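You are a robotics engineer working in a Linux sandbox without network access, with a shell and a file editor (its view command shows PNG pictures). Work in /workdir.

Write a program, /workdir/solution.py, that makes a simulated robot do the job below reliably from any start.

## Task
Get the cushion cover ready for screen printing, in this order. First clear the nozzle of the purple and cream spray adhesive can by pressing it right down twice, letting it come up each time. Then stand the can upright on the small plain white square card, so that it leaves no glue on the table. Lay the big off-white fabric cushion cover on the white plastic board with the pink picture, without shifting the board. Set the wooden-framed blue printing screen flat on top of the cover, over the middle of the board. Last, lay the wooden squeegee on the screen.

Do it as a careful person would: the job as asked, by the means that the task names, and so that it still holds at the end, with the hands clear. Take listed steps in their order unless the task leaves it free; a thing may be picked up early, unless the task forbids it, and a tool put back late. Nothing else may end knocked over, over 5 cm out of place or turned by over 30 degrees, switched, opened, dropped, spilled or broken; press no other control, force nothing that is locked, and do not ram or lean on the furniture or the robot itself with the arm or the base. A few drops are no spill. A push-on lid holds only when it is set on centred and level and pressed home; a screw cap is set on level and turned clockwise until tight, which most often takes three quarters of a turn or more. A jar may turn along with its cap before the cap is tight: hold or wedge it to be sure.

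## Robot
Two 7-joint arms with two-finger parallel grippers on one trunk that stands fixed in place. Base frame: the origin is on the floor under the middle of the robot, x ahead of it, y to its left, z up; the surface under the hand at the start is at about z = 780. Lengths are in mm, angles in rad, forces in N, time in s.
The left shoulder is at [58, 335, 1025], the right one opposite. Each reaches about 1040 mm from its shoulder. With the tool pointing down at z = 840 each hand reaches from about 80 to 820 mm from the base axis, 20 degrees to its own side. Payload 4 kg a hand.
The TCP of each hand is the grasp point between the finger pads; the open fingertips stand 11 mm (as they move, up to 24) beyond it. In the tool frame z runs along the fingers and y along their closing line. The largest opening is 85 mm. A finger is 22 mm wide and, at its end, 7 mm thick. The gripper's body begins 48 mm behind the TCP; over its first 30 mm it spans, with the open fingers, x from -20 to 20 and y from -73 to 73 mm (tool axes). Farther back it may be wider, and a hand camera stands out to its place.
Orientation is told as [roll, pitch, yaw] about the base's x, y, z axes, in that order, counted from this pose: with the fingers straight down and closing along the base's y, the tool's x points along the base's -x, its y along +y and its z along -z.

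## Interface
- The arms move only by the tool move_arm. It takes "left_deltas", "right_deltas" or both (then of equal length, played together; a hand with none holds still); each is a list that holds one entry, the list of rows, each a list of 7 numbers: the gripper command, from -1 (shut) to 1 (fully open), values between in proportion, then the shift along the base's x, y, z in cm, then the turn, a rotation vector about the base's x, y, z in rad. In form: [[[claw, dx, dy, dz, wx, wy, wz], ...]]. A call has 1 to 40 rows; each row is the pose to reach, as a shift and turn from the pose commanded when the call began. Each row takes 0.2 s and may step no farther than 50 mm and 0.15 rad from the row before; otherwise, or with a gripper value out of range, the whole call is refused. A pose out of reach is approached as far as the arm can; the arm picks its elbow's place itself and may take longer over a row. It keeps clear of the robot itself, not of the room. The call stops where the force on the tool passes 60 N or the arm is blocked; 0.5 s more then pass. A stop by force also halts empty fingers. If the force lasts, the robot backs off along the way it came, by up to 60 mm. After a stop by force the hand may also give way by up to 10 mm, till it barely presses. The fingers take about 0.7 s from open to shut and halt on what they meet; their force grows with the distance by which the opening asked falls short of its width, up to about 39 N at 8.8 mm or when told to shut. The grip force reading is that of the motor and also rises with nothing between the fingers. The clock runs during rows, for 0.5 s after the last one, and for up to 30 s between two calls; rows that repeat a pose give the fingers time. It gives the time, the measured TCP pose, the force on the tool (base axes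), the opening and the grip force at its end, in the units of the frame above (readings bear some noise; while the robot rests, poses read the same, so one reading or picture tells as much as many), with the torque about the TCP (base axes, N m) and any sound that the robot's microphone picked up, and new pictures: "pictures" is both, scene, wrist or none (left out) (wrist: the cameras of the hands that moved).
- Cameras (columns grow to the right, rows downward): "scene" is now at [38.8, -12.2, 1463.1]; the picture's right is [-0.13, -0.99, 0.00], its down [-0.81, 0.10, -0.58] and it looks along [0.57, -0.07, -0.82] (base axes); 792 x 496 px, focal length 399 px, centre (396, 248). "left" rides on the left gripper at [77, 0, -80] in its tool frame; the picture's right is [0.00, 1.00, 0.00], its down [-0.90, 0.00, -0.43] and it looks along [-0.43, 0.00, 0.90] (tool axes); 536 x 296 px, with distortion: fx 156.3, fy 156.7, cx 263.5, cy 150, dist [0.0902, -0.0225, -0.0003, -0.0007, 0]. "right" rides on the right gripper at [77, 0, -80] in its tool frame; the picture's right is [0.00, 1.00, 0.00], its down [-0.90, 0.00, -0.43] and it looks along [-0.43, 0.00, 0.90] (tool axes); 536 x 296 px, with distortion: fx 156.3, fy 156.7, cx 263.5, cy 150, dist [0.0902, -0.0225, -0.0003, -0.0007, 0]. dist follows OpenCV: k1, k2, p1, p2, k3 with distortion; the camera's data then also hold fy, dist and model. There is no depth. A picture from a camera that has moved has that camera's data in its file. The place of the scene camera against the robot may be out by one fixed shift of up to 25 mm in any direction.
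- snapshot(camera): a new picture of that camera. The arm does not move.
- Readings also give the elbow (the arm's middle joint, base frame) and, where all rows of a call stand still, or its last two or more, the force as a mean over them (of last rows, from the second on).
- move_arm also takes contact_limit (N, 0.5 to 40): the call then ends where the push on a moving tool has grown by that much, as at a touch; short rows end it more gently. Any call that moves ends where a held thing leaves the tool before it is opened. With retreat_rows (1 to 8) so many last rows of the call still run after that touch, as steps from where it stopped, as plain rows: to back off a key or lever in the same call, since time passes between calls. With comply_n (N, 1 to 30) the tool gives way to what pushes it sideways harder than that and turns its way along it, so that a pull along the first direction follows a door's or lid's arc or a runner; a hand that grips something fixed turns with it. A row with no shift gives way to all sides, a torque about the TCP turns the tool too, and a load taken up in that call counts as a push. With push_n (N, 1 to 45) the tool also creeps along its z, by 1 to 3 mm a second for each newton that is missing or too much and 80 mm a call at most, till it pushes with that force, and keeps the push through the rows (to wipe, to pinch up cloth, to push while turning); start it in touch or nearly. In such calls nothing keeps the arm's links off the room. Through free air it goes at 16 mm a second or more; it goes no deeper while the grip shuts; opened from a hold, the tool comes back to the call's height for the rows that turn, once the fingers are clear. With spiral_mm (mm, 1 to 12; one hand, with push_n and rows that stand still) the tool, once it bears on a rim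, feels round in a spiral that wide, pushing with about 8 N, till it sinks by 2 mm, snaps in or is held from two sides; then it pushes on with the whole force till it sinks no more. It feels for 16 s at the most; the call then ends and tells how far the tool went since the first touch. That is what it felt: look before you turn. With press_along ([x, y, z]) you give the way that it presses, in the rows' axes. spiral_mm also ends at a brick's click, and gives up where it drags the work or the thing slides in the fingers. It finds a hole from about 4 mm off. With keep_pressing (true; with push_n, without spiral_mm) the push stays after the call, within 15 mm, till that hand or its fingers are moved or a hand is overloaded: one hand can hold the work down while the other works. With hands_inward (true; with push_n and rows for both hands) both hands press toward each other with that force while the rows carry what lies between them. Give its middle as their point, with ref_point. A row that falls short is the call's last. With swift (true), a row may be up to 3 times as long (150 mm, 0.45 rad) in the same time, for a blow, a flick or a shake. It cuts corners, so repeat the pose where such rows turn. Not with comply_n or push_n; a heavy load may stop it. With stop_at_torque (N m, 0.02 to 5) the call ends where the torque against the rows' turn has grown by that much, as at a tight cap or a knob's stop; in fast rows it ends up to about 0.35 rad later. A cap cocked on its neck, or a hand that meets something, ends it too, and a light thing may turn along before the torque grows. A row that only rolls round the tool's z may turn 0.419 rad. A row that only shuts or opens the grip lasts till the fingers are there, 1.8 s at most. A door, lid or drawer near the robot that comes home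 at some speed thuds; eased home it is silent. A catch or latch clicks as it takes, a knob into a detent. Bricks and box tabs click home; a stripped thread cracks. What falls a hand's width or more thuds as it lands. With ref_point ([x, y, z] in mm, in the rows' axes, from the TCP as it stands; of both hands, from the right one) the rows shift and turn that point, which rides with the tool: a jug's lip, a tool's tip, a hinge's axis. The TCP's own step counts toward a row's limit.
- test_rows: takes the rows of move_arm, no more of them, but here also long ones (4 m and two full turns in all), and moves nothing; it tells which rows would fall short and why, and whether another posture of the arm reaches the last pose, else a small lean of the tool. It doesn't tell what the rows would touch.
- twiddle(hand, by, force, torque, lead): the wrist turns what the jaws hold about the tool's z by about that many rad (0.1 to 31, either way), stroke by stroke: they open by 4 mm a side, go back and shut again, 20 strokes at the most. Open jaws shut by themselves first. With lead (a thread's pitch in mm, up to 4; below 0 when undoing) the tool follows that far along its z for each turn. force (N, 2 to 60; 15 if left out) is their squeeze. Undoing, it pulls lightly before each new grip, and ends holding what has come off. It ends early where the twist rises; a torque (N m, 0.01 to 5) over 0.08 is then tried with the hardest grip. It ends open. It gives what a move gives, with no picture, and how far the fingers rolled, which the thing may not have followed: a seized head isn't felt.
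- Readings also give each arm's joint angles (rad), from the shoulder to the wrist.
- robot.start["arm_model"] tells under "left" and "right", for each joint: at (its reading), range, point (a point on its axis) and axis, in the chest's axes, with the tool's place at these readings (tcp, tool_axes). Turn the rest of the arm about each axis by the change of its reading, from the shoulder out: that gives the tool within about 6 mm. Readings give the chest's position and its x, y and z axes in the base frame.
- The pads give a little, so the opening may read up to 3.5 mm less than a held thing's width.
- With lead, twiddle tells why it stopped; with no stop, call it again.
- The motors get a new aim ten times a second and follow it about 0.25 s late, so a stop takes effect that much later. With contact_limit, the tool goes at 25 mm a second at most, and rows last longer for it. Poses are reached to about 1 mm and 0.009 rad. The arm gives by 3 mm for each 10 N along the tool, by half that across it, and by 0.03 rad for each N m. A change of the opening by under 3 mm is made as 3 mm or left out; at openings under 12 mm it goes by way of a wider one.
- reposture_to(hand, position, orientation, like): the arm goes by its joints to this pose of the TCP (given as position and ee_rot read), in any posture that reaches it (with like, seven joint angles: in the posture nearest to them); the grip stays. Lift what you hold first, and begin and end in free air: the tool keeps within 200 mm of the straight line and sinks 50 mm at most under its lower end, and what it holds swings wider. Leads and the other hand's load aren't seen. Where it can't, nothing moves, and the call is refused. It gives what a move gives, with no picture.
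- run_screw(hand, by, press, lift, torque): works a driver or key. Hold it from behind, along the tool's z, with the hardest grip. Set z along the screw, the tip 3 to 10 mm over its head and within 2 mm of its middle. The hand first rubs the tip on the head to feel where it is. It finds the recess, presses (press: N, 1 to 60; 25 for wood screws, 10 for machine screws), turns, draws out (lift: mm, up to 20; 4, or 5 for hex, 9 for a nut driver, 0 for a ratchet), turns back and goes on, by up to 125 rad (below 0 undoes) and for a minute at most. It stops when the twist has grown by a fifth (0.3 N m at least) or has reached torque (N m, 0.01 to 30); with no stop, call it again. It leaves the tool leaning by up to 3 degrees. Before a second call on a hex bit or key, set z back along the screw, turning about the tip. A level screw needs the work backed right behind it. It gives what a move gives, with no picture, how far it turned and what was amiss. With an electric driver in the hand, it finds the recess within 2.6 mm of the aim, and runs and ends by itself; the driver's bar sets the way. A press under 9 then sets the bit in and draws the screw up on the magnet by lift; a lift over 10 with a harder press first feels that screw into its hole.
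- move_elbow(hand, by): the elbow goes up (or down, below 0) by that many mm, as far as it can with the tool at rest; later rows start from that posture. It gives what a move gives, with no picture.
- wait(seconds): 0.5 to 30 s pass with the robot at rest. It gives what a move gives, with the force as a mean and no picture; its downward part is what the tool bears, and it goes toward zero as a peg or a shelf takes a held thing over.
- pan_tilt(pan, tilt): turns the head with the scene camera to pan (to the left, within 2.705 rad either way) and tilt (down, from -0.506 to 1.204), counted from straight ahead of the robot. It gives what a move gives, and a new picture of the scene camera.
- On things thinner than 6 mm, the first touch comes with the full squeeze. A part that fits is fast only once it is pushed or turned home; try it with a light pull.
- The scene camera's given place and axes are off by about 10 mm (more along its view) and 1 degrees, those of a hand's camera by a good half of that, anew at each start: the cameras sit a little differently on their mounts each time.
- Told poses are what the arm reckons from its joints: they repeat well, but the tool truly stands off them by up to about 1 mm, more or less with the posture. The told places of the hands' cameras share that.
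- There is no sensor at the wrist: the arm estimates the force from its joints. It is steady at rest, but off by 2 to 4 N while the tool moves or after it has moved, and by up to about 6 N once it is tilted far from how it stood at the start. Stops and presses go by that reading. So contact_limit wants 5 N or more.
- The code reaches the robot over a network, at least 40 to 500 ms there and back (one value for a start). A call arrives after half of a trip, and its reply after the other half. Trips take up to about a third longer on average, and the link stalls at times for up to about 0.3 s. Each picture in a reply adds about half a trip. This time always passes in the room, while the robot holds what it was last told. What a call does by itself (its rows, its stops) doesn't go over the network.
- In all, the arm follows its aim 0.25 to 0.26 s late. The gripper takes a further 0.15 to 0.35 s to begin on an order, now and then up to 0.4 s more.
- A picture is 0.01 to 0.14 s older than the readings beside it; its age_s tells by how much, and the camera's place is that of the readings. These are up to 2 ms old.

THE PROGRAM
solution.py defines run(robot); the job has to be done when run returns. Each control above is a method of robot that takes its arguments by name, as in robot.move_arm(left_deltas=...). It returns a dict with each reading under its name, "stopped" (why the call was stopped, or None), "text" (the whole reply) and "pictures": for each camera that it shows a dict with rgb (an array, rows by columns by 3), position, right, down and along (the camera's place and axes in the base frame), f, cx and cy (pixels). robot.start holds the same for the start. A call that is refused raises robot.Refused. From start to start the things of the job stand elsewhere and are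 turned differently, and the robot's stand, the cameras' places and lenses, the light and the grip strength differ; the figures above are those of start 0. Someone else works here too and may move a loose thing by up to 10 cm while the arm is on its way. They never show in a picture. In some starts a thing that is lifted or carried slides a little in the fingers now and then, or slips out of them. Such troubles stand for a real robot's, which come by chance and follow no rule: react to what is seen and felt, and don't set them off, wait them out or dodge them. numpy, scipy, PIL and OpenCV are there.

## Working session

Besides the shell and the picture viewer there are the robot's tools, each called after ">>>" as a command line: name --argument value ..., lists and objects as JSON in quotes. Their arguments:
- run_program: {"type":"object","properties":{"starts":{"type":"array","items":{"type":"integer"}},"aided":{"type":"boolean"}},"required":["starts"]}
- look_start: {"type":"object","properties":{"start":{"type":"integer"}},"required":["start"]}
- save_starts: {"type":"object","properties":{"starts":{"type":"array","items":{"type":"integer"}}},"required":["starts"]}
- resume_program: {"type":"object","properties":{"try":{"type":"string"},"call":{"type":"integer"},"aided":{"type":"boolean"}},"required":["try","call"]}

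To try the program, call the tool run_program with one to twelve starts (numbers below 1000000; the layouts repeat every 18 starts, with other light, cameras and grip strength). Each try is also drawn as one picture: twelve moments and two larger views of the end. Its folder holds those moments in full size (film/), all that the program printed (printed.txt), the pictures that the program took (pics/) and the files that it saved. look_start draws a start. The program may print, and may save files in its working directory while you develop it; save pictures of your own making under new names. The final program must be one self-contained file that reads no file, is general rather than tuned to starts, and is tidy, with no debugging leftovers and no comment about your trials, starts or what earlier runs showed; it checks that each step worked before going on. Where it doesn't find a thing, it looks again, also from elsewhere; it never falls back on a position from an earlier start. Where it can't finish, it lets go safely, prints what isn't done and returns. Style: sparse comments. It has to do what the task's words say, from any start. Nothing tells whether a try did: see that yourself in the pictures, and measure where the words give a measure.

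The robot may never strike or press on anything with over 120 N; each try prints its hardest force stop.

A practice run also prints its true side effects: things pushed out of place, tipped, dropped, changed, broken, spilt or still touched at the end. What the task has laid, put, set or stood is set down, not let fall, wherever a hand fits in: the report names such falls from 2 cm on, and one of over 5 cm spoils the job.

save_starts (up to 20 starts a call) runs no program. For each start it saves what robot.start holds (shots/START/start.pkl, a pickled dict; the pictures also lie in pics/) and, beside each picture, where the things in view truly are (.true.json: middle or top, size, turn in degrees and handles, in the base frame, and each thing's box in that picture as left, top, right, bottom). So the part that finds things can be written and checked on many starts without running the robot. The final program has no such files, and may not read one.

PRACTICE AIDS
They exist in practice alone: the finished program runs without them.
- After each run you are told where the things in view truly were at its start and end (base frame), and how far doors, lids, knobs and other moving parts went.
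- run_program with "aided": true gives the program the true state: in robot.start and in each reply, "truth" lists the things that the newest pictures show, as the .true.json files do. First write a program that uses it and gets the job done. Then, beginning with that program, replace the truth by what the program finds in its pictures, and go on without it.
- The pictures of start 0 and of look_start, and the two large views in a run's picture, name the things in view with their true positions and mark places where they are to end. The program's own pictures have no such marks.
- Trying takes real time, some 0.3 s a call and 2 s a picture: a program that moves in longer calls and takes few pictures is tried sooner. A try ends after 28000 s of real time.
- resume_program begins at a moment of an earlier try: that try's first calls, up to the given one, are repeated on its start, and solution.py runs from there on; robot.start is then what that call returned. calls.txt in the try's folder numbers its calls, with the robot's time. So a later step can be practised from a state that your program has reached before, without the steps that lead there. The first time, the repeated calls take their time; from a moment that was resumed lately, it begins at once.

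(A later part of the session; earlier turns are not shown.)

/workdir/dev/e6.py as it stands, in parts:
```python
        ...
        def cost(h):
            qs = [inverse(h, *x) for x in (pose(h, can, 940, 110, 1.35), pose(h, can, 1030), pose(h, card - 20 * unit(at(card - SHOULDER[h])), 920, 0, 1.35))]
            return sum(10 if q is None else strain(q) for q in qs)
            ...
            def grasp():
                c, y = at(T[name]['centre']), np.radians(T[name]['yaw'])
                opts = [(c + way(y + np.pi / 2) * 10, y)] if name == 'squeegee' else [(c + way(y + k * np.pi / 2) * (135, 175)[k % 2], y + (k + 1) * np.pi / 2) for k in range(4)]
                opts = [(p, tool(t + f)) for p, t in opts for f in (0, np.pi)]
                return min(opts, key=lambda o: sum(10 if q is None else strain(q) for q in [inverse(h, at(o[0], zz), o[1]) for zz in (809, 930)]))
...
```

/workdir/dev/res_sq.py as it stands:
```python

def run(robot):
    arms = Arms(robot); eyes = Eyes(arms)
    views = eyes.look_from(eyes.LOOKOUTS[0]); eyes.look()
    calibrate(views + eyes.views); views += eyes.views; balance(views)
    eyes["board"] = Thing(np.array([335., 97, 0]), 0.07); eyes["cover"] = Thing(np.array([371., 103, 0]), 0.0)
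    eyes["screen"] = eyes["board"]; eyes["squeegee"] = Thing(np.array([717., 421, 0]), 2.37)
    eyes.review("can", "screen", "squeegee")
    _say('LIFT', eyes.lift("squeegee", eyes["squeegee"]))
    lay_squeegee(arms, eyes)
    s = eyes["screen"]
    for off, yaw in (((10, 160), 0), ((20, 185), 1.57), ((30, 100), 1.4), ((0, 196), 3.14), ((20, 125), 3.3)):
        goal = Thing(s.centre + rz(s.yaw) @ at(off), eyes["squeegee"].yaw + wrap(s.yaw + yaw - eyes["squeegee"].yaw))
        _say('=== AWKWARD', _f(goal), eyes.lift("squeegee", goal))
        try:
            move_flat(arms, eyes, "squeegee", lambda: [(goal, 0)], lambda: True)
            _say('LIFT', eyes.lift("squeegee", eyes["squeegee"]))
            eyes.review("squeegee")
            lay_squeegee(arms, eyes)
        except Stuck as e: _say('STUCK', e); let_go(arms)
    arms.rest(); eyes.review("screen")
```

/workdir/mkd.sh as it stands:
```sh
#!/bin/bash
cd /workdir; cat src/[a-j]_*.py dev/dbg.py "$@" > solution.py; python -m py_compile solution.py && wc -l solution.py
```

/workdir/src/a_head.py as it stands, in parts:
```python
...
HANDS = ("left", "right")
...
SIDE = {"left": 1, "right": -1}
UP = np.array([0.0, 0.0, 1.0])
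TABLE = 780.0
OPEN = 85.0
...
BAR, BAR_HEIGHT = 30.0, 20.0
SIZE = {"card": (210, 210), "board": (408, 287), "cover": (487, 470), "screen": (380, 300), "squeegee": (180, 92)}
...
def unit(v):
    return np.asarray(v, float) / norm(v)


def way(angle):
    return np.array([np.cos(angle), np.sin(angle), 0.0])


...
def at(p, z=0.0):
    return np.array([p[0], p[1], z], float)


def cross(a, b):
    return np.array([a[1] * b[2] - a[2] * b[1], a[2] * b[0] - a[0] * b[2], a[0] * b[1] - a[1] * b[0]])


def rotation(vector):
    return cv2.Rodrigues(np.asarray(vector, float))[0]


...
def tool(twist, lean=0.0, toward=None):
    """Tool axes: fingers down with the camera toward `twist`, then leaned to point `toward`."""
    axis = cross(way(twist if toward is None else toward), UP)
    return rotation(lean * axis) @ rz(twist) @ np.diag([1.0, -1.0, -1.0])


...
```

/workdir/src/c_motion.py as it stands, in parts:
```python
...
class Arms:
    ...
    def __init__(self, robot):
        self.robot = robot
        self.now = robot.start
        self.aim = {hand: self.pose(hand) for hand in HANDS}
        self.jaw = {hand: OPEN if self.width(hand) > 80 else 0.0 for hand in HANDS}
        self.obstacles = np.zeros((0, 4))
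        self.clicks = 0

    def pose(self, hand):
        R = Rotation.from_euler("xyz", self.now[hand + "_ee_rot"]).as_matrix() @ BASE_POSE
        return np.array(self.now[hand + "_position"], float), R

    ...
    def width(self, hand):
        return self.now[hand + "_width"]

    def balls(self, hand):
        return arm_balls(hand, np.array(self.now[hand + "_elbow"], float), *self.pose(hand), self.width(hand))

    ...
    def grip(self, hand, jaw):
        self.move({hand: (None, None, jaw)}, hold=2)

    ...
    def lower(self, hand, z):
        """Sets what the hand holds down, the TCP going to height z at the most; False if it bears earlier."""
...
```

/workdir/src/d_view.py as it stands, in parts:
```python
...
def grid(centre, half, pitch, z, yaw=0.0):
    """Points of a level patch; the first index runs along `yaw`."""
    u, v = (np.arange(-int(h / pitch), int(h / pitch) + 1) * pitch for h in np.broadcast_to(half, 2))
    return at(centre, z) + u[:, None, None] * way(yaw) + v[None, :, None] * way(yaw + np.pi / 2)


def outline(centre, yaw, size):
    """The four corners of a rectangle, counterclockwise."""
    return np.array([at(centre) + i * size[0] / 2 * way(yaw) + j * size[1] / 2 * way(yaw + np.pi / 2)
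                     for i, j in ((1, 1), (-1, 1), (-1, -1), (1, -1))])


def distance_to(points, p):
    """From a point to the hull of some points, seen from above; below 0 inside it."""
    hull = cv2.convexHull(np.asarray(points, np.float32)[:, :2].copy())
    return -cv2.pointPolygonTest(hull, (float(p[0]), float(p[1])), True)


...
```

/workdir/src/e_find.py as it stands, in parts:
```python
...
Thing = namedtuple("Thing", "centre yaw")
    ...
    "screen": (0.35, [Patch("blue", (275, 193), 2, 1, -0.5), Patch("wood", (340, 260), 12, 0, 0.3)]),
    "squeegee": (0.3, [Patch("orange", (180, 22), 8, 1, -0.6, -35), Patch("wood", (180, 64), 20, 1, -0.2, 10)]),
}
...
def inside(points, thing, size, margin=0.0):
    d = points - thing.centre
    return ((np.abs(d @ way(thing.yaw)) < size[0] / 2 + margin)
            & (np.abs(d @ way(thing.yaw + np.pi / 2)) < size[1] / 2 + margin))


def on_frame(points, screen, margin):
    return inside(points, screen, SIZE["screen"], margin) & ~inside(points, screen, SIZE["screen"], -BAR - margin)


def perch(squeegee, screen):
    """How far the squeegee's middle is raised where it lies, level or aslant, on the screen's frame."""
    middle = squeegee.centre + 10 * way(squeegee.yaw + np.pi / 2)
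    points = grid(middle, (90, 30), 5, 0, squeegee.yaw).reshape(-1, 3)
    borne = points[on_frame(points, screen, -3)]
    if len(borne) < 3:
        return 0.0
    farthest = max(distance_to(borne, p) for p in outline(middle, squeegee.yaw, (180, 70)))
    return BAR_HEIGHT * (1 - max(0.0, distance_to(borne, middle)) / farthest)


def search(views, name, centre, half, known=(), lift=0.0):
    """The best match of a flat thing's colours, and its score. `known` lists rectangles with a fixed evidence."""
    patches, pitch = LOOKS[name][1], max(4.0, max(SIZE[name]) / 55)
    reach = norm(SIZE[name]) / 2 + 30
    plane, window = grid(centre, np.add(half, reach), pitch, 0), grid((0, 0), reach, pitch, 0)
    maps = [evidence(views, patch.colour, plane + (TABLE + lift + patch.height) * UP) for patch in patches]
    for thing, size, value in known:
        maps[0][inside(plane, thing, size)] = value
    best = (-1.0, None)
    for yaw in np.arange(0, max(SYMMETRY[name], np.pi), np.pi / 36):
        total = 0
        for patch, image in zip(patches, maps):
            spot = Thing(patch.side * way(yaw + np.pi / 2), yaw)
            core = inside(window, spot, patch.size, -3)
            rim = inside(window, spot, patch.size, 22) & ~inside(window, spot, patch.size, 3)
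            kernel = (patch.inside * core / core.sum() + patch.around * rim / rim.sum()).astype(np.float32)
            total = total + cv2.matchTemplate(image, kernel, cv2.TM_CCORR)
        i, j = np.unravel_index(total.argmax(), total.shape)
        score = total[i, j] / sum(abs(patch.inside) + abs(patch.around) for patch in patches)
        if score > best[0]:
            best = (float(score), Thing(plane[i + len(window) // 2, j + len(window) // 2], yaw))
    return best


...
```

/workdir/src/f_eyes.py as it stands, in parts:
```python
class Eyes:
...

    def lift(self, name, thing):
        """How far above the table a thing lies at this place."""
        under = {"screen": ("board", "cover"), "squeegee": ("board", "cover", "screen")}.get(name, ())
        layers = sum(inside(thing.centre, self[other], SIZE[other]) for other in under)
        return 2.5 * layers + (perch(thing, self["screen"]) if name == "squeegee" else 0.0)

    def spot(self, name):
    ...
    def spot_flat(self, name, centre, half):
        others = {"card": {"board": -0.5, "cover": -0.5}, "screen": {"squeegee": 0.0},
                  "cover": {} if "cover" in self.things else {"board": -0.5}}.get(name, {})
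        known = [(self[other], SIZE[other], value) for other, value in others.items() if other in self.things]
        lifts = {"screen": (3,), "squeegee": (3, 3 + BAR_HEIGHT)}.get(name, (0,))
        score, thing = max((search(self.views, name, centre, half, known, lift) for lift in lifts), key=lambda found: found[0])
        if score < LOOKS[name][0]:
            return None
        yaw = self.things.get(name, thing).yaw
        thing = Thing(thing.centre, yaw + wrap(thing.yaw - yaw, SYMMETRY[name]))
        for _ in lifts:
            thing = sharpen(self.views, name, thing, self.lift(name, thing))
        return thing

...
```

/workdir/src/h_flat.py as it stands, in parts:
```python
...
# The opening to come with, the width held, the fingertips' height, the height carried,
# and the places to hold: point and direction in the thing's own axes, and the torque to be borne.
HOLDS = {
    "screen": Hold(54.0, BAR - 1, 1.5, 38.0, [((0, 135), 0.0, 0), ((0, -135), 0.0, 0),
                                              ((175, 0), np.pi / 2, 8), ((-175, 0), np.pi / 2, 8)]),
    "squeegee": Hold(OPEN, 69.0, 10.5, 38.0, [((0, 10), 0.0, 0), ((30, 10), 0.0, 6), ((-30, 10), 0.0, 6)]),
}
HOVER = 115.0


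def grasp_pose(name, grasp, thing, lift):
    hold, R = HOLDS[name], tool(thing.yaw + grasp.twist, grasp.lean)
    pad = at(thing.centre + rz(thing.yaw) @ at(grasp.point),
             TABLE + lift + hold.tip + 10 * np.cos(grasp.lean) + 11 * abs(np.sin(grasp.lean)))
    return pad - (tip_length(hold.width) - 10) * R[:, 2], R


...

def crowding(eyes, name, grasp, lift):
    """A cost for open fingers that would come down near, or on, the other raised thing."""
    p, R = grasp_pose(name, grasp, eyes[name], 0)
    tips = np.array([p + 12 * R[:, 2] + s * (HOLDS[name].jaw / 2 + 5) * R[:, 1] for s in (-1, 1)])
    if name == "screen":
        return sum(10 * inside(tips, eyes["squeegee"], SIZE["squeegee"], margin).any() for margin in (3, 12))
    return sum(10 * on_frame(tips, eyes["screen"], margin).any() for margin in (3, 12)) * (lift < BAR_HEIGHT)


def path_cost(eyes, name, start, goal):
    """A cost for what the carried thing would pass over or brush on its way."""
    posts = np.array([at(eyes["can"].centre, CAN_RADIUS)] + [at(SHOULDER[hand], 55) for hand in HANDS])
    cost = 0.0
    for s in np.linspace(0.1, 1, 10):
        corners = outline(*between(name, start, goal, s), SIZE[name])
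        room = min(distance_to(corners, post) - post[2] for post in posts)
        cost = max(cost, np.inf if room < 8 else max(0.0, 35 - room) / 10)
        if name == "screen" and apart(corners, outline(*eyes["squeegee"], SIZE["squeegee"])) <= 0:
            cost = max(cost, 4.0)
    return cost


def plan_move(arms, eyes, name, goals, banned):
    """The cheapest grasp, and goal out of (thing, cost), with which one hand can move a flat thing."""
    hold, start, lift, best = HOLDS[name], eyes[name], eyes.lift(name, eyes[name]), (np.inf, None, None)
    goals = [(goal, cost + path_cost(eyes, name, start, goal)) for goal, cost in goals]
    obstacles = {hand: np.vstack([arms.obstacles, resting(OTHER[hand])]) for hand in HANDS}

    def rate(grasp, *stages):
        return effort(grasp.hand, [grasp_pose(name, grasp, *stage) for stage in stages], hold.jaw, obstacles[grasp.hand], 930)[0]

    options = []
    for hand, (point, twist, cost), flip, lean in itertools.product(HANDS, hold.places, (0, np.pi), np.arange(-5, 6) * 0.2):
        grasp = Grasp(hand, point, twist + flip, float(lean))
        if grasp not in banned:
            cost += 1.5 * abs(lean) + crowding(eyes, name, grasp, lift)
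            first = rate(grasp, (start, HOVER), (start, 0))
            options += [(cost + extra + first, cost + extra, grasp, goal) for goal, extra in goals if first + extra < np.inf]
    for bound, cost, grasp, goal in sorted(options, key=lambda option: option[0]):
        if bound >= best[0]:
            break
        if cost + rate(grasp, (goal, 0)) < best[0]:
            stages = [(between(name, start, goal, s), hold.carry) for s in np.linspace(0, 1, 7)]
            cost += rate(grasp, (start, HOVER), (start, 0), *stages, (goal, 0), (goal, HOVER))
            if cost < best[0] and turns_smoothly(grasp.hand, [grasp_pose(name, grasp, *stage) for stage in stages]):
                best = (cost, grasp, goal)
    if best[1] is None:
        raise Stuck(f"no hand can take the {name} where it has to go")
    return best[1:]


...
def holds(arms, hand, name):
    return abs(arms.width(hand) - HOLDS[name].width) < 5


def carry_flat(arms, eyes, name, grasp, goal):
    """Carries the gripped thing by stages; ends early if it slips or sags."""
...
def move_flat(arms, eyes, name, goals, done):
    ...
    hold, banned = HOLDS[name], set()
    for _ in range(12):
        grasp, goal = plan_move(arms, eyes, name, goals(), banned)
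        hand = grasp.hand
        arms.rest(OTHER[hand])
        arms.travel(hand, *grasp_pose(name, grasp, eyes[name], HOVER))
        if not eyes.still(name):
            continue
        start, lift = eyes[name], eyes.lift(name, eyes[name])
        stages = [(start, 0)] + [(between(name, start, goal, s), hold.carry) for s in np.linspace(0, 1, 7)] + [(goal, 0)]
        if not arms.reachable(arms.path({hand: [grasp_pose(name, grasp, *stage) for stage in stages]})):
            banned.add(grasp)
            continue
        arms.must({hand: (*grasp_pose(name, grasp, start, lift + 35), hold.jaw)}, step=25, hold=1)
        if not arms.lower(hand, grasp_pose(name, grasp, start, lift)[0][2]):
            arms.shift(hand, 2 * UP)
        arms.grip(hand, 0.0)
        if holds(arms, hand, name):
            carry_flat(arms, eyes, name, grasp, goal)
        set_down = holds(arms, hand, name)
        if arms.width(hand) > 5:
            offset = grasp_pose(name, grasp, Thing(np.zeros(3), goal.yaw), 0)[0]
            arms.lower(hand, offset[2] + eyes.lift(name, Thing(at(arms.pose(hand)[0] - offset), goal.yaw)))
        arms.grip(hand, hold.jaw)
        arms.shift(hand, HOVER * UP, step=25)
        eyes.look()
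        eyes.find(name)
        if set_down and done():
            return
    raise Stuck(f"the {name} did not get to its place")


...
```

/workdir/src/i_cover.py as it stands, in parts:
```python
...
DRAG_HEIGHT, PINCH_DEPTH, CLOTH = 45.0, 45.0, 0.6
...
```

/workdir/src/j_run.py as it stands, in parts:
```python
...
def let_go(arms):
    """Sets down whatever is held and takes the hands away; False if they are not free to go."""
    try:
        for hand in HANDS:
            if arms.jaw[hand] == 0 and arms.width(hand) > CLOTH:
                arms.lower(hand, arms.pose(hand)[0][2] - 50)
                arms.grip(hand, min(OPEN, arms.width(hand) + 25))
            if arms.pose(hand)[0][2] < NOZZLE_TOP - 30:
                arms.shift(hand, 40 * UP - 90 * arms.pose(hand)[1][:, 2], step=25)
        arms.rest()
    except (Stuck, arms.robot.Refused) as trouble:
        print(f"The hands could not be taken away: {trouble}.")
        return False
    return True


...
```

View /tmp/m.png

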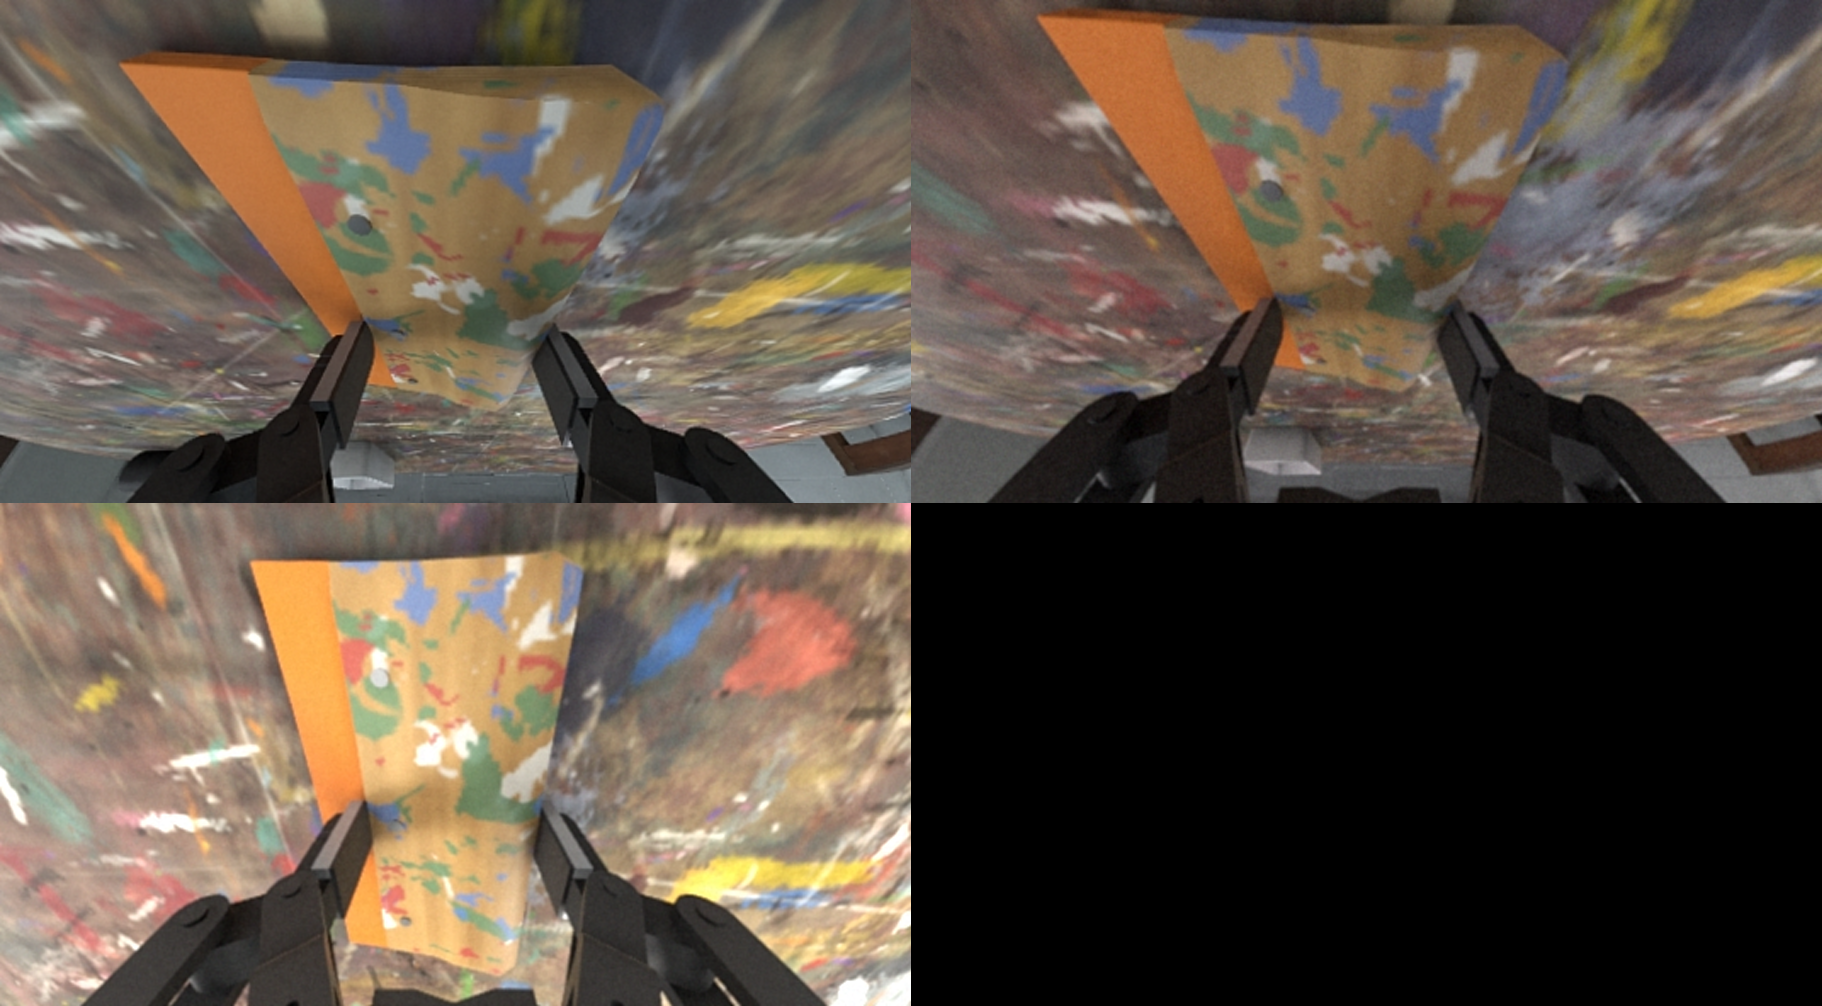

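```bash
cd /workdir && python - <<'E'
import re
def sub(f,a,b):
    s=open(f).read(); assert s.count(a)==1,(f,a,s.count(a)); open(f,'w').write(s.replace(a,b))
s=open('src/e_find.py').read()
i,j=s.index('def perch('),s.index('def search(views, name')
s=s[:i]+'''def perch(squeegee, screen):
    """How far the screen's frame raises the squeegee's middle where it lies on it, and the tilt that it gives it."""
    middle = squeegee.centre + 10 * way(squeegee.yaw + np.pi / 2)
    points = grid(squeegee.centre, np.divide(SIZE["squeegee"], 2), 5, 0, squeegee.yaw).reshape(-1, 3)
    borne = points[on_frame(points, screen, -3)]
    if len(borne) < 3:
        return 0.0, LEVEL
    overhang = distance_to(borne, middle)
    if overhang < 1:
        return BAR_HEIGHT, LEVEL
    downhill = unit(at([distance_to(borne, middle + step) - overhang for step in np.eye(3)[:2]]))
    slope = BAR_HEIGHT / (overhang + ((points - middle) @ downhill).max())
    return BAR_HEIGHT - slope * overhang, slope * cross(UP, downhill)


'''+s[j:]
s=s.replace('"squeegee": (0.3, [','"squeegee": (0.22, [')
open('src/e_find.py','w').write(s)
sub('src/a_head.py','UP = np.array([0.0, 0.0, 1.0])\n','UP, LEVEL = np.array([0.0, 0.0, 1.0]), np.zeros(3)\n')
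sub('src/f_eyes.py','''    def lift(self, name, thing):
        """How far above the table a thing lies at this place."""
        under = {"screen": ("board", "cover"), "squeegee": ("board", "cover", "screen")}.get(name, ())
        layers = sum(inside(thing.centre, self[other], SIZE[other]) for other in under)
        return 2.5 * layers + (perch(thing, self["screen"]) if name == "squeegee" else 0.0)
''','''    def seat(self, name, thing):
        """How far above the table a thing lies at this place, and its tilt."""
        under = {"screen": ("board", "cover"), "squeegee": ("board", "cover", "screen")}.get(name, ())
        lift, tilt = perch(thing, self["screen"]) if name == "squeegee" else (0.0, LEVEL)
        return lift + sum(2.0 for other in under if inside(thing.centre, self[other], SIZE[other])), tilt
''')
sub('src/f_eyes.py','self.lift(name, thing))','self.seat(name, thing)[0])')
sub('src/h_flat.py','''def grasp_pose(name, grasp, thing, lift):
    hold, R = HOLDS[name], tool(thing.yaw + grasp.twist, grasp.lean)
''','''def grasp_pose(name, grasp, thing, lift, tilt=LEVEL):
    hold, R = HOLDS[name], rotation(tilt) @ tool(thing.yaw + grasp.twist, grasp.lean)
''')
sub('src/h_flat.py','''    hold, start, lift, best = HOLDS[name], eyes[name], eyes.lift(name, eyes[name]), (np.inf, None, None)
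''','''    hold, start, best = HOLDS[name], eyes[name], (np.inf, None, None)
    lift, tilt = eyes.seat(name, start)
''')
sub('src/h_flat.py','first = rate(grasp, (start, HOVER), (start, 0))','first = rate(grasp, (start, HOVER), (start, lift, tilt))')
sub('src/h_flat.py','rate(grasp, (start, HOVER), (start, 0), *stages','rate(grasp, (start, HOVER), (start, lift, tilt), *stages')
sub('src/h_flat.py','* (lift < BAR_HEIGHT)','* (lift < BAR_HEIGHT / 2)')
sub('src/h_flat.py','''        start, lift = eyes[name], eyes.lift(name, eyes[name])
        stages = [(start, 0)] + ''','''        start, (lift, tilt) = eyes[name], eyes.seat(name, eyes[name])
        stages = [(start, lift, tilt)] + ''')
sub('src/h_flat.py','''start, lift + 35), hold.jaw)}, step=25, hold=1)
        if not arms.lower(hand, grasp_pose(name, grasp, start, lift)[0][2]):''','''start, lift + 35, tilt), hold.jaw)}, step=25, hold=1)
        if not arms.lower(hand, grasp_pose(name, grasp, start, 0.8 * lift, tilt)[0][2]):''')
sub('src/h_flat.py','eyes.lift(name, Thing(at(arms.pose(hand)[0] - offset), goal.yaw)))','eyes.seat(name, Thing(at(arms.pose(hand)[0] - offset), goal.yaw))[0])')
sub('src/h_flat.py','69.0, 10.5, 38.0','69.0, 9.5, 38.0')
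E
sed -i 's/eyes.lift(/eyes.seat(/g' dev/res_sq.py; ./mkd.sh dev/res_sq.py
```

```text
1544 solution.py
```

>>> resume_program --try "016_start226" --call 204

```text
start 226: the program ran to its end; ended at 884 s after 406 calls; force stops 1, the hardest at 100 N; side effects: squeegee was let fall 4 cm into its place; picture: runs/018_start226/film.png
truly, at the start (base frame, mm): spray nozzle middle [920.0, 75.0, 1009.0], slid to -0.0 (shut 0.0, open 3.0); spray adhesive can middle [920.0, 75.0, 888.0], turned 165.0 degrees; test card middle [698.0, -25.0, 781.0], turned 0.0 degrees; calico cushion cover middle [433.0, -364.0, 781.0], its own corners [[676.0, -603.0, 782.0], [677.0, -133.0, 781.0], [190.0, -133.0, 781.0], [189.0, -600.0, 782.0]], 100% lying open; plastic board middle [336.0, 96.0, 781.0], turned 94.0 degrees; printing screen middle [396.0, 434.0, 791.0], turned 90.0 degrees; squeegee middle [640.0, 344.0, 791.0], turned 90.0 degrees
truly, at the end (base frame, mm): spray nozzle middle [741.0, -25.0, 1010.0], slid to -0.0 (shut 0.0, open 3.0); spray adhesive can middle [741.0, -25.0, 890.0], turned 159.0 degrees; test card middle [698.0, -25.0, 781.0], turned 0.0 degrees; calico cushion cover middle [371.0, 143.0, 783.0], its own corners [[594.0, -105.0, 790.0], [599.0, 344.0, 795.0], [172.0, 385.0, 793.0], [131.0, -58.0, 794.0]], 91% lying open; plastic board middle [332.0, 111.0, 781.0], turned 95.0 degrees; printing screen middle [326.0, 117.0, 795.0], turned 93.0 degrees; squeegee middle [335.0, 353.0, 830.0], turned 171.0 degrees; masking tape roll middle [443.0, -679.0, 803.0], turned 110.0 degrees
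truly, parts that move: spray nozzle slides from 0 (shut) to 3 (open) mm: -0 at the start, -0 to -0 on the way, -0 at the end
```

```bash
cd /workdir && grep -v -E "search|reachable|swing|F\[[^]]*\] w8[45].* g0$" runs/018_start226/trace.txt | cut -c1-150 | sed 's/el1[0-9]* //' | head -150
```

```text
310 calibrate  -> 712 3s
310 spot can -> (741,-24,0) 
310 spot screen -> (335,96,5) 
310 spot squeegee -> (477,215,138) 
310 LIFT (26.0, array([0., 0., 0.]))
310 plan_move  -> ((left (0 10) 3.14 0.00) (335,96,140)) 
320 spot squeegee -> (477,216,138) 
326 lower left 826.91 -> True 
328   play 3 l[472. 208. 831.] F[-2.  1.  8.] w69.3 err 5   g42
330   play 4 l[470. 208. 844.] F[-1.  1. -4.] w69.3 err 1   g41
331   play 6 l[400. 149. 844.] F[-0.  1. -2.] w69.3 err 1   g42
333   play 6 l[328.  88. 844.] F[-1.  2. -2.] w69.3 err 1   g42
336   play 7 l[329.  88. 812.] F[-1.  1. -1.] w69.3 err 1   g42
336 lower left 812.11 -> True 
339 spot squeegee -> (336,98,140) 
339 === AWKWARD (332,256,5) (np.float64(13.666665987045954), array([-0., -0.,  0.]))
339 plan_move  -> ((right (0 10) 0.00 0.00) (332,256,5)) 
349 spot squeegee -> (336,96,140) 
355 lower right 810.91 -> True 
357   play 3 r[330.  89. 812.] F[-2. -0.  1.] w69.3 err 1   g41
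359   play 5 r[330.  88. 843.] F[-2.  0. -4.] w69.3 err 1   g41
361   play 7 r[326. 124. 843.] F[-2.  1. -2.] w69.3 err 1   g42
363   play 7 r[325. 161. 845.] F[-1.  1. -3.] w69.3 err 1   g42
365   play 7 r[324. 198. 844.] F[-2. -1. -3.] w69.3 err 1   g41
367   play 7 r[328. 233. 844.] F[-1.  1. -4.] w69.3 err 0   g41
370   play 7 r[331. 266. 844.] F[-1. -2. -3.] w69.3 err 0   g41
371   play 5 r[331. 267. 832.] F[-1. -1. -1.] w69.3 err 12 STOP stopped in row 5 (right hand): the force on the tool changed by as muc  g41
373   play 3 r[331. 267. 832.] F[-2.  1. -0.] w69.3 err 12 STOP stopped in row 3 (right hand): the force on the tool changed by as muc  g41
373 lower right 819.77 -> False 
375   play 3 r[332. 267. 832.] F[-1.  1.  0.] w85.3 err 0   g1
376 spot squeegee -> (334,255,4) 
376 LIFT (np.float64(13.666665878890472), array([-0., -0.,  0.]))
385 spot squeegee -> (338,267,5) 
385 plan_move  -> ((left (0 10) 0.00 -0.20) (335,96,5)) 
390 spot squeegee -> (331,256,5) 
390 plan_move  -> ((left (0 10) 0.00 -0.20) (335,96,5)) 
393 spot squeegee -> (332,256,4) 
398 lower left 818.54 -> True 
400   play 3 l[333. 270. 822.] F[-1.  3.  7.] w70.3 err 3   g42
402   play 5 l[333. 265. 843.] F[-2. -2. -3.] w70.3 err 3   g41
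404   play 6 l[334. 177. 846.] F[-1.  3. -2.] w69.3 err 1   g36
406   play 5 l[335. 106. 846.] F[ 0.  3. -2.] w69.3 err 1   g36
408   play 7 l[335. 106. 815.] F[-2.  1. -1.] w69.3 err 1   g36
408 lower left 813.96 -> True 
412 spot squeegee -> (334,95,4) 
412 === AWKWARD (339,282,95) (np.float64(15.84615350161843), array([-0., -0.,  0.]))
412 plan_move  -> ((right (0 10) 0.00 0.00) (339,282,95)) 
425 spot squeegee -> (334,94,4) 
431 lower right 810.91 -> True 
433   play 3 r[333. 105. 813.] F[-2.  0.  2.] w68.9 err 2   g41
435   play 5 r[334. 104. 842.] F[-1.  0. -4.] w68.9 err 2   g41
437   play 6 r[331. 151. 844.] F[-3. -0. -4.] w68.9 err 0   g40
438   play 6 r[329. 195. 844.] F[-2. -1. -2.] w68.9 err 0   g41
440   play 6 r[328. 238. 844.] F[-1.  2. -4.] w68.9 err 0   g41
442   play 6 r[330. 282. 845.] F[-1.  0. -4.] w68.9 err 1   g40
444   play 5 r[330. 282. 833.] F[-3. -1. -1.] w68.9 err 11 STOP stopped in row 5 (right hand): the force on the tool changed by as muc  g41
445   play 3 r[331. 283. 830.] F[-1.  2.  5.] w68.9 err 8   g42
446   play 1 r[330. 283. 827.] F[-1. -1.  5.] w68.9 err 5   g40
446 lower right 821.95 -> True 
450 spot squeegee -> (345,246,98) 
450 LIFT (np.float64(23.671052402820347), array([-0., -0.,  0.]))
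458 spot squeegee -> (342,284,103) 
458 plan_move  -> ((right (0 10) 0.00 0.20) (335,96,95)) 
466 spot squeegee -> (343,276,98) 
466 plan_move  -> ((right (0 10) 0.00 0.20) (335,96,95)) 
468 spot squeegee -> (343,276,98) 
474 lower right 821.71 -> True 
476   play 3 r[333. 276. 828.] F[-3.  1.  3.] w69.5 err 7   g42
477   play 4 r[334. 273. 846.] F[-3.  0. -4.] w69.3 err 1   g41
479   play 6 r[328. 173. 846.] F[-2.  0. -3.] w69.3 err 1   g41
481   play 5 r[326.  94. 846.] F[-2.  2. -2.] w69.3 err 1   g41
483   play 7 r[326.  94. 815.] F[-1.  0.  0.] w69.3 err 1   g41
483 lower right 813.96 -> True 
486 spot squeegee -> (337,105,92) 
486 === AWKWARD (357,198,85) (np.float64(22.417911251976776), array([ 0.,  0., -0.]))
486 plan_move  -> ((right (0 10) 0.00 0.00) (357,198,85)) 
490 spot squeegee -> (337,105,92) 
496 lower right 810.91 -> True 
498   play 3 r[328. 106. 813.] F[-2.  1.  1.] w68.9 err 3   g42
500   play 5 r[327. 103. 842.] F[-0.  1. -5.] w68.9 err 3   g42
502   play 6 r[347. 199. 845.] F[-2.  1. -4.] w68.9 err 1   g42
504   play 4 r[347. 199. 833.] F[-0.  0. -1.] w68.9 err 5 STOP stopped in row 4 (right hand): the force on the tool changed by as muc  g42
504 lower right 828.41 -> True 
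507 spot squeegee -> (359,198,81) 
507 LIFT (np.float64(22.43564478448227), array([ 0.,  0., -0.]))
515 spot squeegee -> (359,201,80) 
515 plan_move  -> ((right (0 10) 0.00 0.00) (335,96,80)) 
522 spot squeegee -> (359,197,82) 
528 lower right 823.88 -> True 
530   play 3 r[350. 198. 830.] F[-1. -1.  4.] w69.5 err 7   g41
531   play 4 r[348. 198. 845.] F[-1. -1. -3.] w69.5 err 1   g41
533   play 7 r[326.  98. 844.] F[-1.  3. -6.] w69.5 err 1   g41
536   play 7 r[326.  98. 813.] F[ 0.  2. -1.] w69.5 err 1   g40
536 lower right 812.11 -> True 
539 spot squeegee -> (337,94,81) 
539 === AWKWARD (319,291,185) (2.0, array([0., 0., 0.]))
539 plan_move  -> ((right (0 10) 0.00 0.00) (319,291,185)) 
541 spot squeegee -> (337,94,81) 
547 lower right 810.91 -> True 
549   play 3 r[328.  97. 813.] F[-3.  1.  1.] w68.9 err 2   g41
551   play 5 r[327.  95. 843.] F[-2.  1. -4.] w68.9 err 1   g41
553   play 7 r[323. 142. 843.] F[-1.  1. -4.] w68.9 err 1   g41
555   play 7 r[320. 190. 844.] F[-2. -1. -4.] w68.9 err 1   g41
557   play 7 r[320. 239. 844.] F[-1. -0. -4.] w68.9 err 0   g41
559   play 6 r[320. 282. 844.] F[-2. -0. -2.] w68.9 err 1   g41
561   play 8 r[320. 283. 822.] F[-3.  0. -0.] w68.9 err 13 STOP stopped in row 8 (right hand): the force on the tool changed by as muc  g41
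563   play 3 r[320. 282. 822.] F[-3. -1. -0.] w68.9 err 14 STOP stopped in row 3 (right hand): the force on the tool changed by as muc  g42
563 lower right 808.11 -> False 
566 spot squeegee -> (319,295,184) 
566 LIFT (2.0, array([0., 0., 0.]))
574 spot squeegee -> (318,297,185) 
574 plan_move  -> ((right (0 10) 3.14 0.00) (335,96,185)) 
584 spot squeegee -> (319,294,184) 
591   play 2 r[320. 284. 816.] F[-2.  2.  1.] w85.3 err 8 STOP stopped in row 2 (right hand): the force on the tool changed by as muc  g1
591 lower right 807.71 -> False 
595   play 3 r[321. 285. 824.] F[-1. -1.  5.] w32.8 err 8   g39
596   play 2 r[318. 279. 825.] F[-4. -1.  2.] w14.5 err 18 STOP stopped in row 2 (right hand): the force on the tool passed its limit   g0
596 lower right 808.11 -> False 
600 spot squeegee -> (341,403,165) 
600 plan_move  -> ((left (0 10) 3.14 -0.20) (335,96,170)) 
613 spot squeegee -> (335,366,173) 
613 plan_move  -> ((left (0 10) 3.14 -0.20) (335,96,170)) 
615 spot squeegee -> (335,381,171) 
615 plan_move  -> ((left (0 10) 3.14 -0.20) (335,96,170)) 
618 spot squeegee -> (336,372,172) 
625 lower left 807.96 -> True 
628   play 3 l[340. 360. 826.] F[-4. -2. 22.] w49.1 err 14   g21
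629   play 2 l[341. 358. 834.] F[-3. -1. 19.] w33.2 err 27 STOP stopped in row 2 (left hand): the force on the tool changed by as much  g25
629 lower left 807.96 -> False 
635 spot squeegee -> None 
640 spot squeegee -> (334,370,170) 
640 plan_move  -> ((left (0 10) 3.14 -0.20) (335,96,170)) 
645 spot squeegee -> None 
645 spot squeegee -> None 
652 spot squeegee -> (355,366,170) 
652 plan_move  -> ((left (0 10) 3.14 -0.20) (335,96,170)) 
657 spot squeegee -> None 
657 spot squeegee -> None 
665 spot squeegee -> (355,366,170) 
665 plan_move  -> ((left (0 10) 3.14 -0.20) (335,96,170)) 
670 spot squeegee -> None 
670 spot squeegee -> None 
677 spot squeegee -> (355,366,170) 
677 plan_move  -> ((left (0 10) 3.14 -0.20) (335,96,170)) 
682 spot squeegee -> None 
682 spot squeegee -> None 
689 spot squeegee -> (355,366,170) 
689 plan_move  -> ((left (0 10) 3.14 -0.20) (335,96,170)) 
694 spot squeegee -> None 
694 spot squeegee -> None 
```

View /workdir/runs/018_start226/film.png

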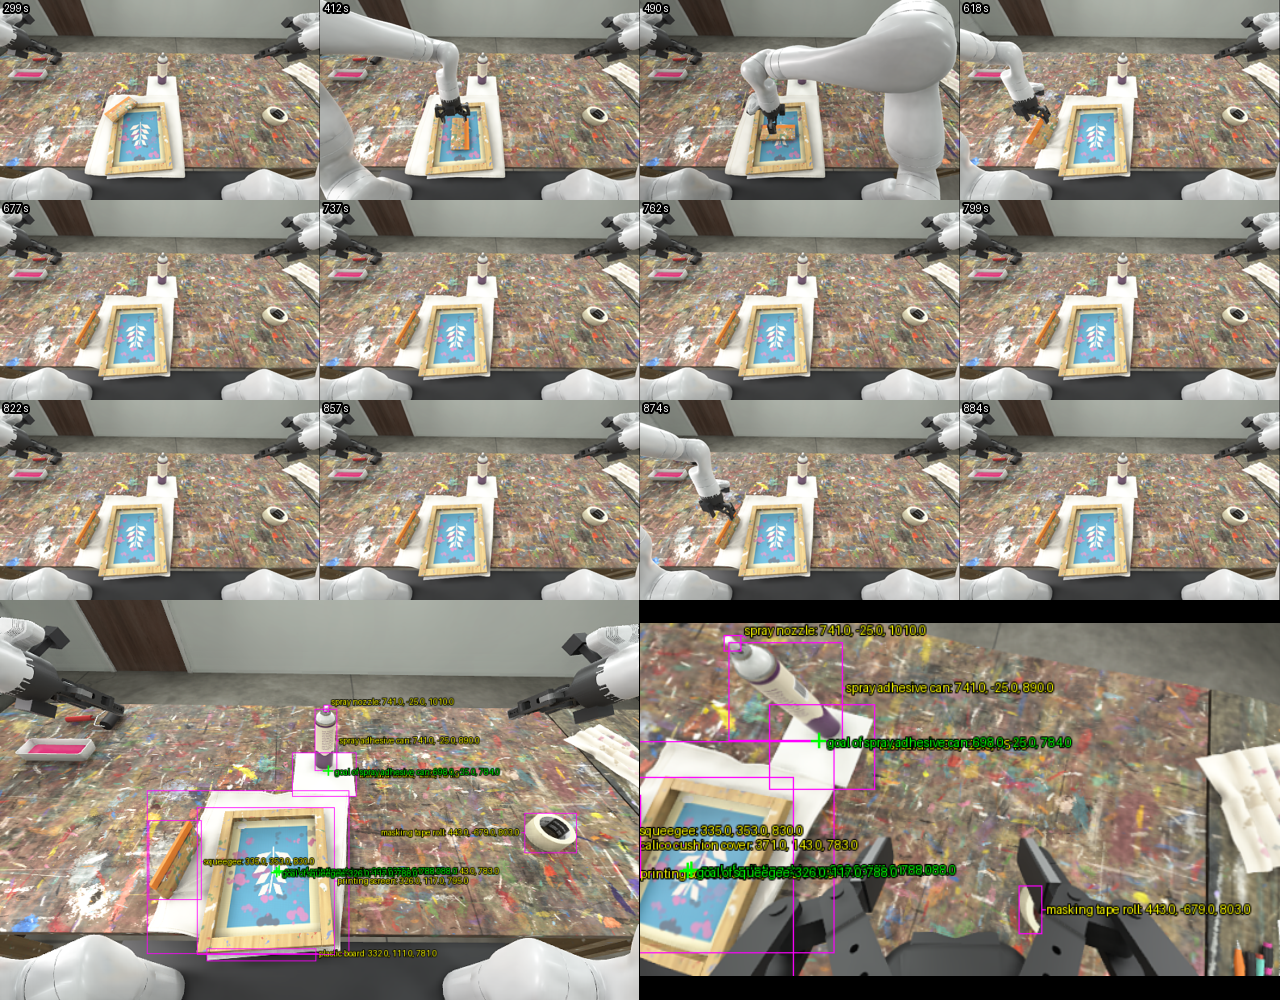

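```bash
cd /workdir && python - <<'E'
def sub(f,a,b):
    s=open(f).read(); assert s.count(a)==1,(f,a,s.count(a)); open(f,'w').write(s.replace(a,b))
s=open('src/h_flat.py').read()
i,j=s.index('def crowding('),s.index('def path_cost(')
s=s[:i]+'''def crowding(eyes, name, grasp):
    """A cost for open fingers that would come down near, or on, the other raised thing."""
    other = "screen" if name == "squeegee" else "squeegee"
    p, R = grasp_pose(name, grasp, eyes[name], 0)
    tips = [p + 12 * R[:, 2] + i * 11 * R[:, 0] + j * (HOLDS[name].jaw / 2 + 7) * R[:, 1] for i in (-1, 1) for j in (-1, 1)]
    room = [distance_to(outline(*eyes[other], SIZE[other]), tip) for tip in tips]
    if other == "screen":
        room = np.abs(np.add(room, BAR / 2)) - BAR / 2
    return 2 * np.clip(7 - min(room), 0, 20)


'''+s[j:]
open('src/h_flat.py','w').write(s)
sub('src/h_flat.py','[((0, 10), 0.0, 0), ((30, 10), 0.0, 6), ((-30, 10), 0.0, 6)]','[((0, 10), 0.0, 0), ((0, 4), 0.0, 4), ((0, -2), 0.0, 12)]')
sub('src/h_flat.py','crowding(eyes, name, grasp, lift)','(lift < BAR_HEIGHT / 2) * crowding(eyes, name, grasp)')
sub('src/h_flat.py',"and the torque to be borne.","and a cost.")
sub('src/h_flat.py','HOVER = 115.0','HOVER, SQUEEZE = 115.0, 11.0')
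sub('src/h_flat.py','''        arms.grip(hand, 0.0)
        if holds(arms, hand, name):
            carry_flat(arms, eyes, name, grasp, goal)
        set_down = holds(arms, hand, name)
        if arms.width(hand) > 5:
            offset = grasp_pose(name, grasp, Thing(np.zeros(3), goal.yaw), 0)[0]
            arms.lower(hand, offset[2] + eyes.seat(name, Thing(at(arms.pose(hand)[0] - offset), goal.yaw))[0])
''','''        arms.grip(hand, hold.width - SQUEEZE)
        if holds(arms, hand, name):
            carry_flat(arms, eyes, name, grasp, goal)
        set_down = holds(arms, hand, name)
        if arms.holding(hand):
            offset = grasp_pose(name, grasp, Thing(np.zeros(3), goal.yaw), 0)[0]
            arms.lower(hand, offset[2] + eyes.seat(name, Thing(at(arms.pose(hand)[0] - offset), goal.yaw))[0])
''')
sub('src/c_motion.py','''{hand: OPEN if self.width(hand) > 80 else 0.0 for hand in HANDS}''','''{hand: min(self.width(hand), OPEN) for hand in HANDS}''')
sub('src/c_motion.py','''    def balls(self, hand):''','''    def holding(self, hand):
        return self.width(hand) > self.jaw[hand] + 1.5

    def balls(self, hand):''')
sub('src/j_run.py','if arms.jaw[hand] == 0 and arms.width(hand) > CLOTH:','if arms.holding(hand):')
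sub('dev/res_sq.py','(((10, 160), 0), ((20, 185), 1.57), ((30, 100), 1.4), ((0, 196), 3.14), ((20, 125), 3.3))','(((20, 125), 3.3), ((0, 170), 3.14), ((-40, 100), 0.1), ((0, 63), 0), ((0, 209), 3.14), ((0, 203), 3.14), ((0, 198), 3.14))')
E
./mkd.sh dev/res_sq.py
```

```text
1549 solution.py
```

>>> resume_program --try "016_start226" --call 204

```text
start 226: the program ran to its end; ended at 897 s after 392 calls; force stops 0; side effects: none; picture: runs/019_start226/film.png
truly, at the start (base frame, mm): spray nozzle middle [920.0, 75.0, 1009.0], slid to -0.0 (shut 0.0, open 3.0); spray adhesive can middle [920.0, 75.0, 888.0], turned 165.0 degrees; test card middle [698.0, -25.0, 781.0], turned 0.0 degrees; calico cushion cover middle [433.0, -364.0, 781.0], its own corners [[676.0, -603.0, 782.0], [677.0, -133.0, 781.0], [190.0, -133.0, 781.0], [189.0, -600.0, 782.0]], 100% lying open; plastic board middle [336.0, 96.0, 781.0], turned 94.0 degrees; printing screen middle [396.0, 434.0, 791.0], turned 90.0 degrees; squeegee middle [640.0, 344.0, 791.0], turned 90.0 degrees
truly, at the end (base frame, mm): spray nozzle middle [741.0, -25.0, 1010.0], slid to -0.0 (shut 0.0, open 3.0); spray adhesive can middle [741.0, -25.0, 890.0], turned 159.0 degrees; test card middle [698.0, -25.0, 781.0], turned 0.0 degrees; calico cushion cover middle [374.0, 102.0, 782.0], its own corners [[614.0, -139.0, 781.0], [613.0, 323.0, 781.0], [146.0, 332.0, 764.0], [129.0, -128.0, 767.0]], 100% lying open; plastic board middle [335.0, 94.0, 781.0], turned 94.0 degrees; printing screen middle [338.0, 88.0, 795.0], turned 95.0 degrees; squeegee middle [335.0, 99.0, 796.0], turned -175.0 degrees; masking tape roll middle [443.0, -679.0, 803.0], turned 110.0 degrees
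truly, parts that move: spray nozzle slides from 0 (shut) to 3 (open) mm: -0 at the start, -0 to -0 on the way, -0 at the end
```

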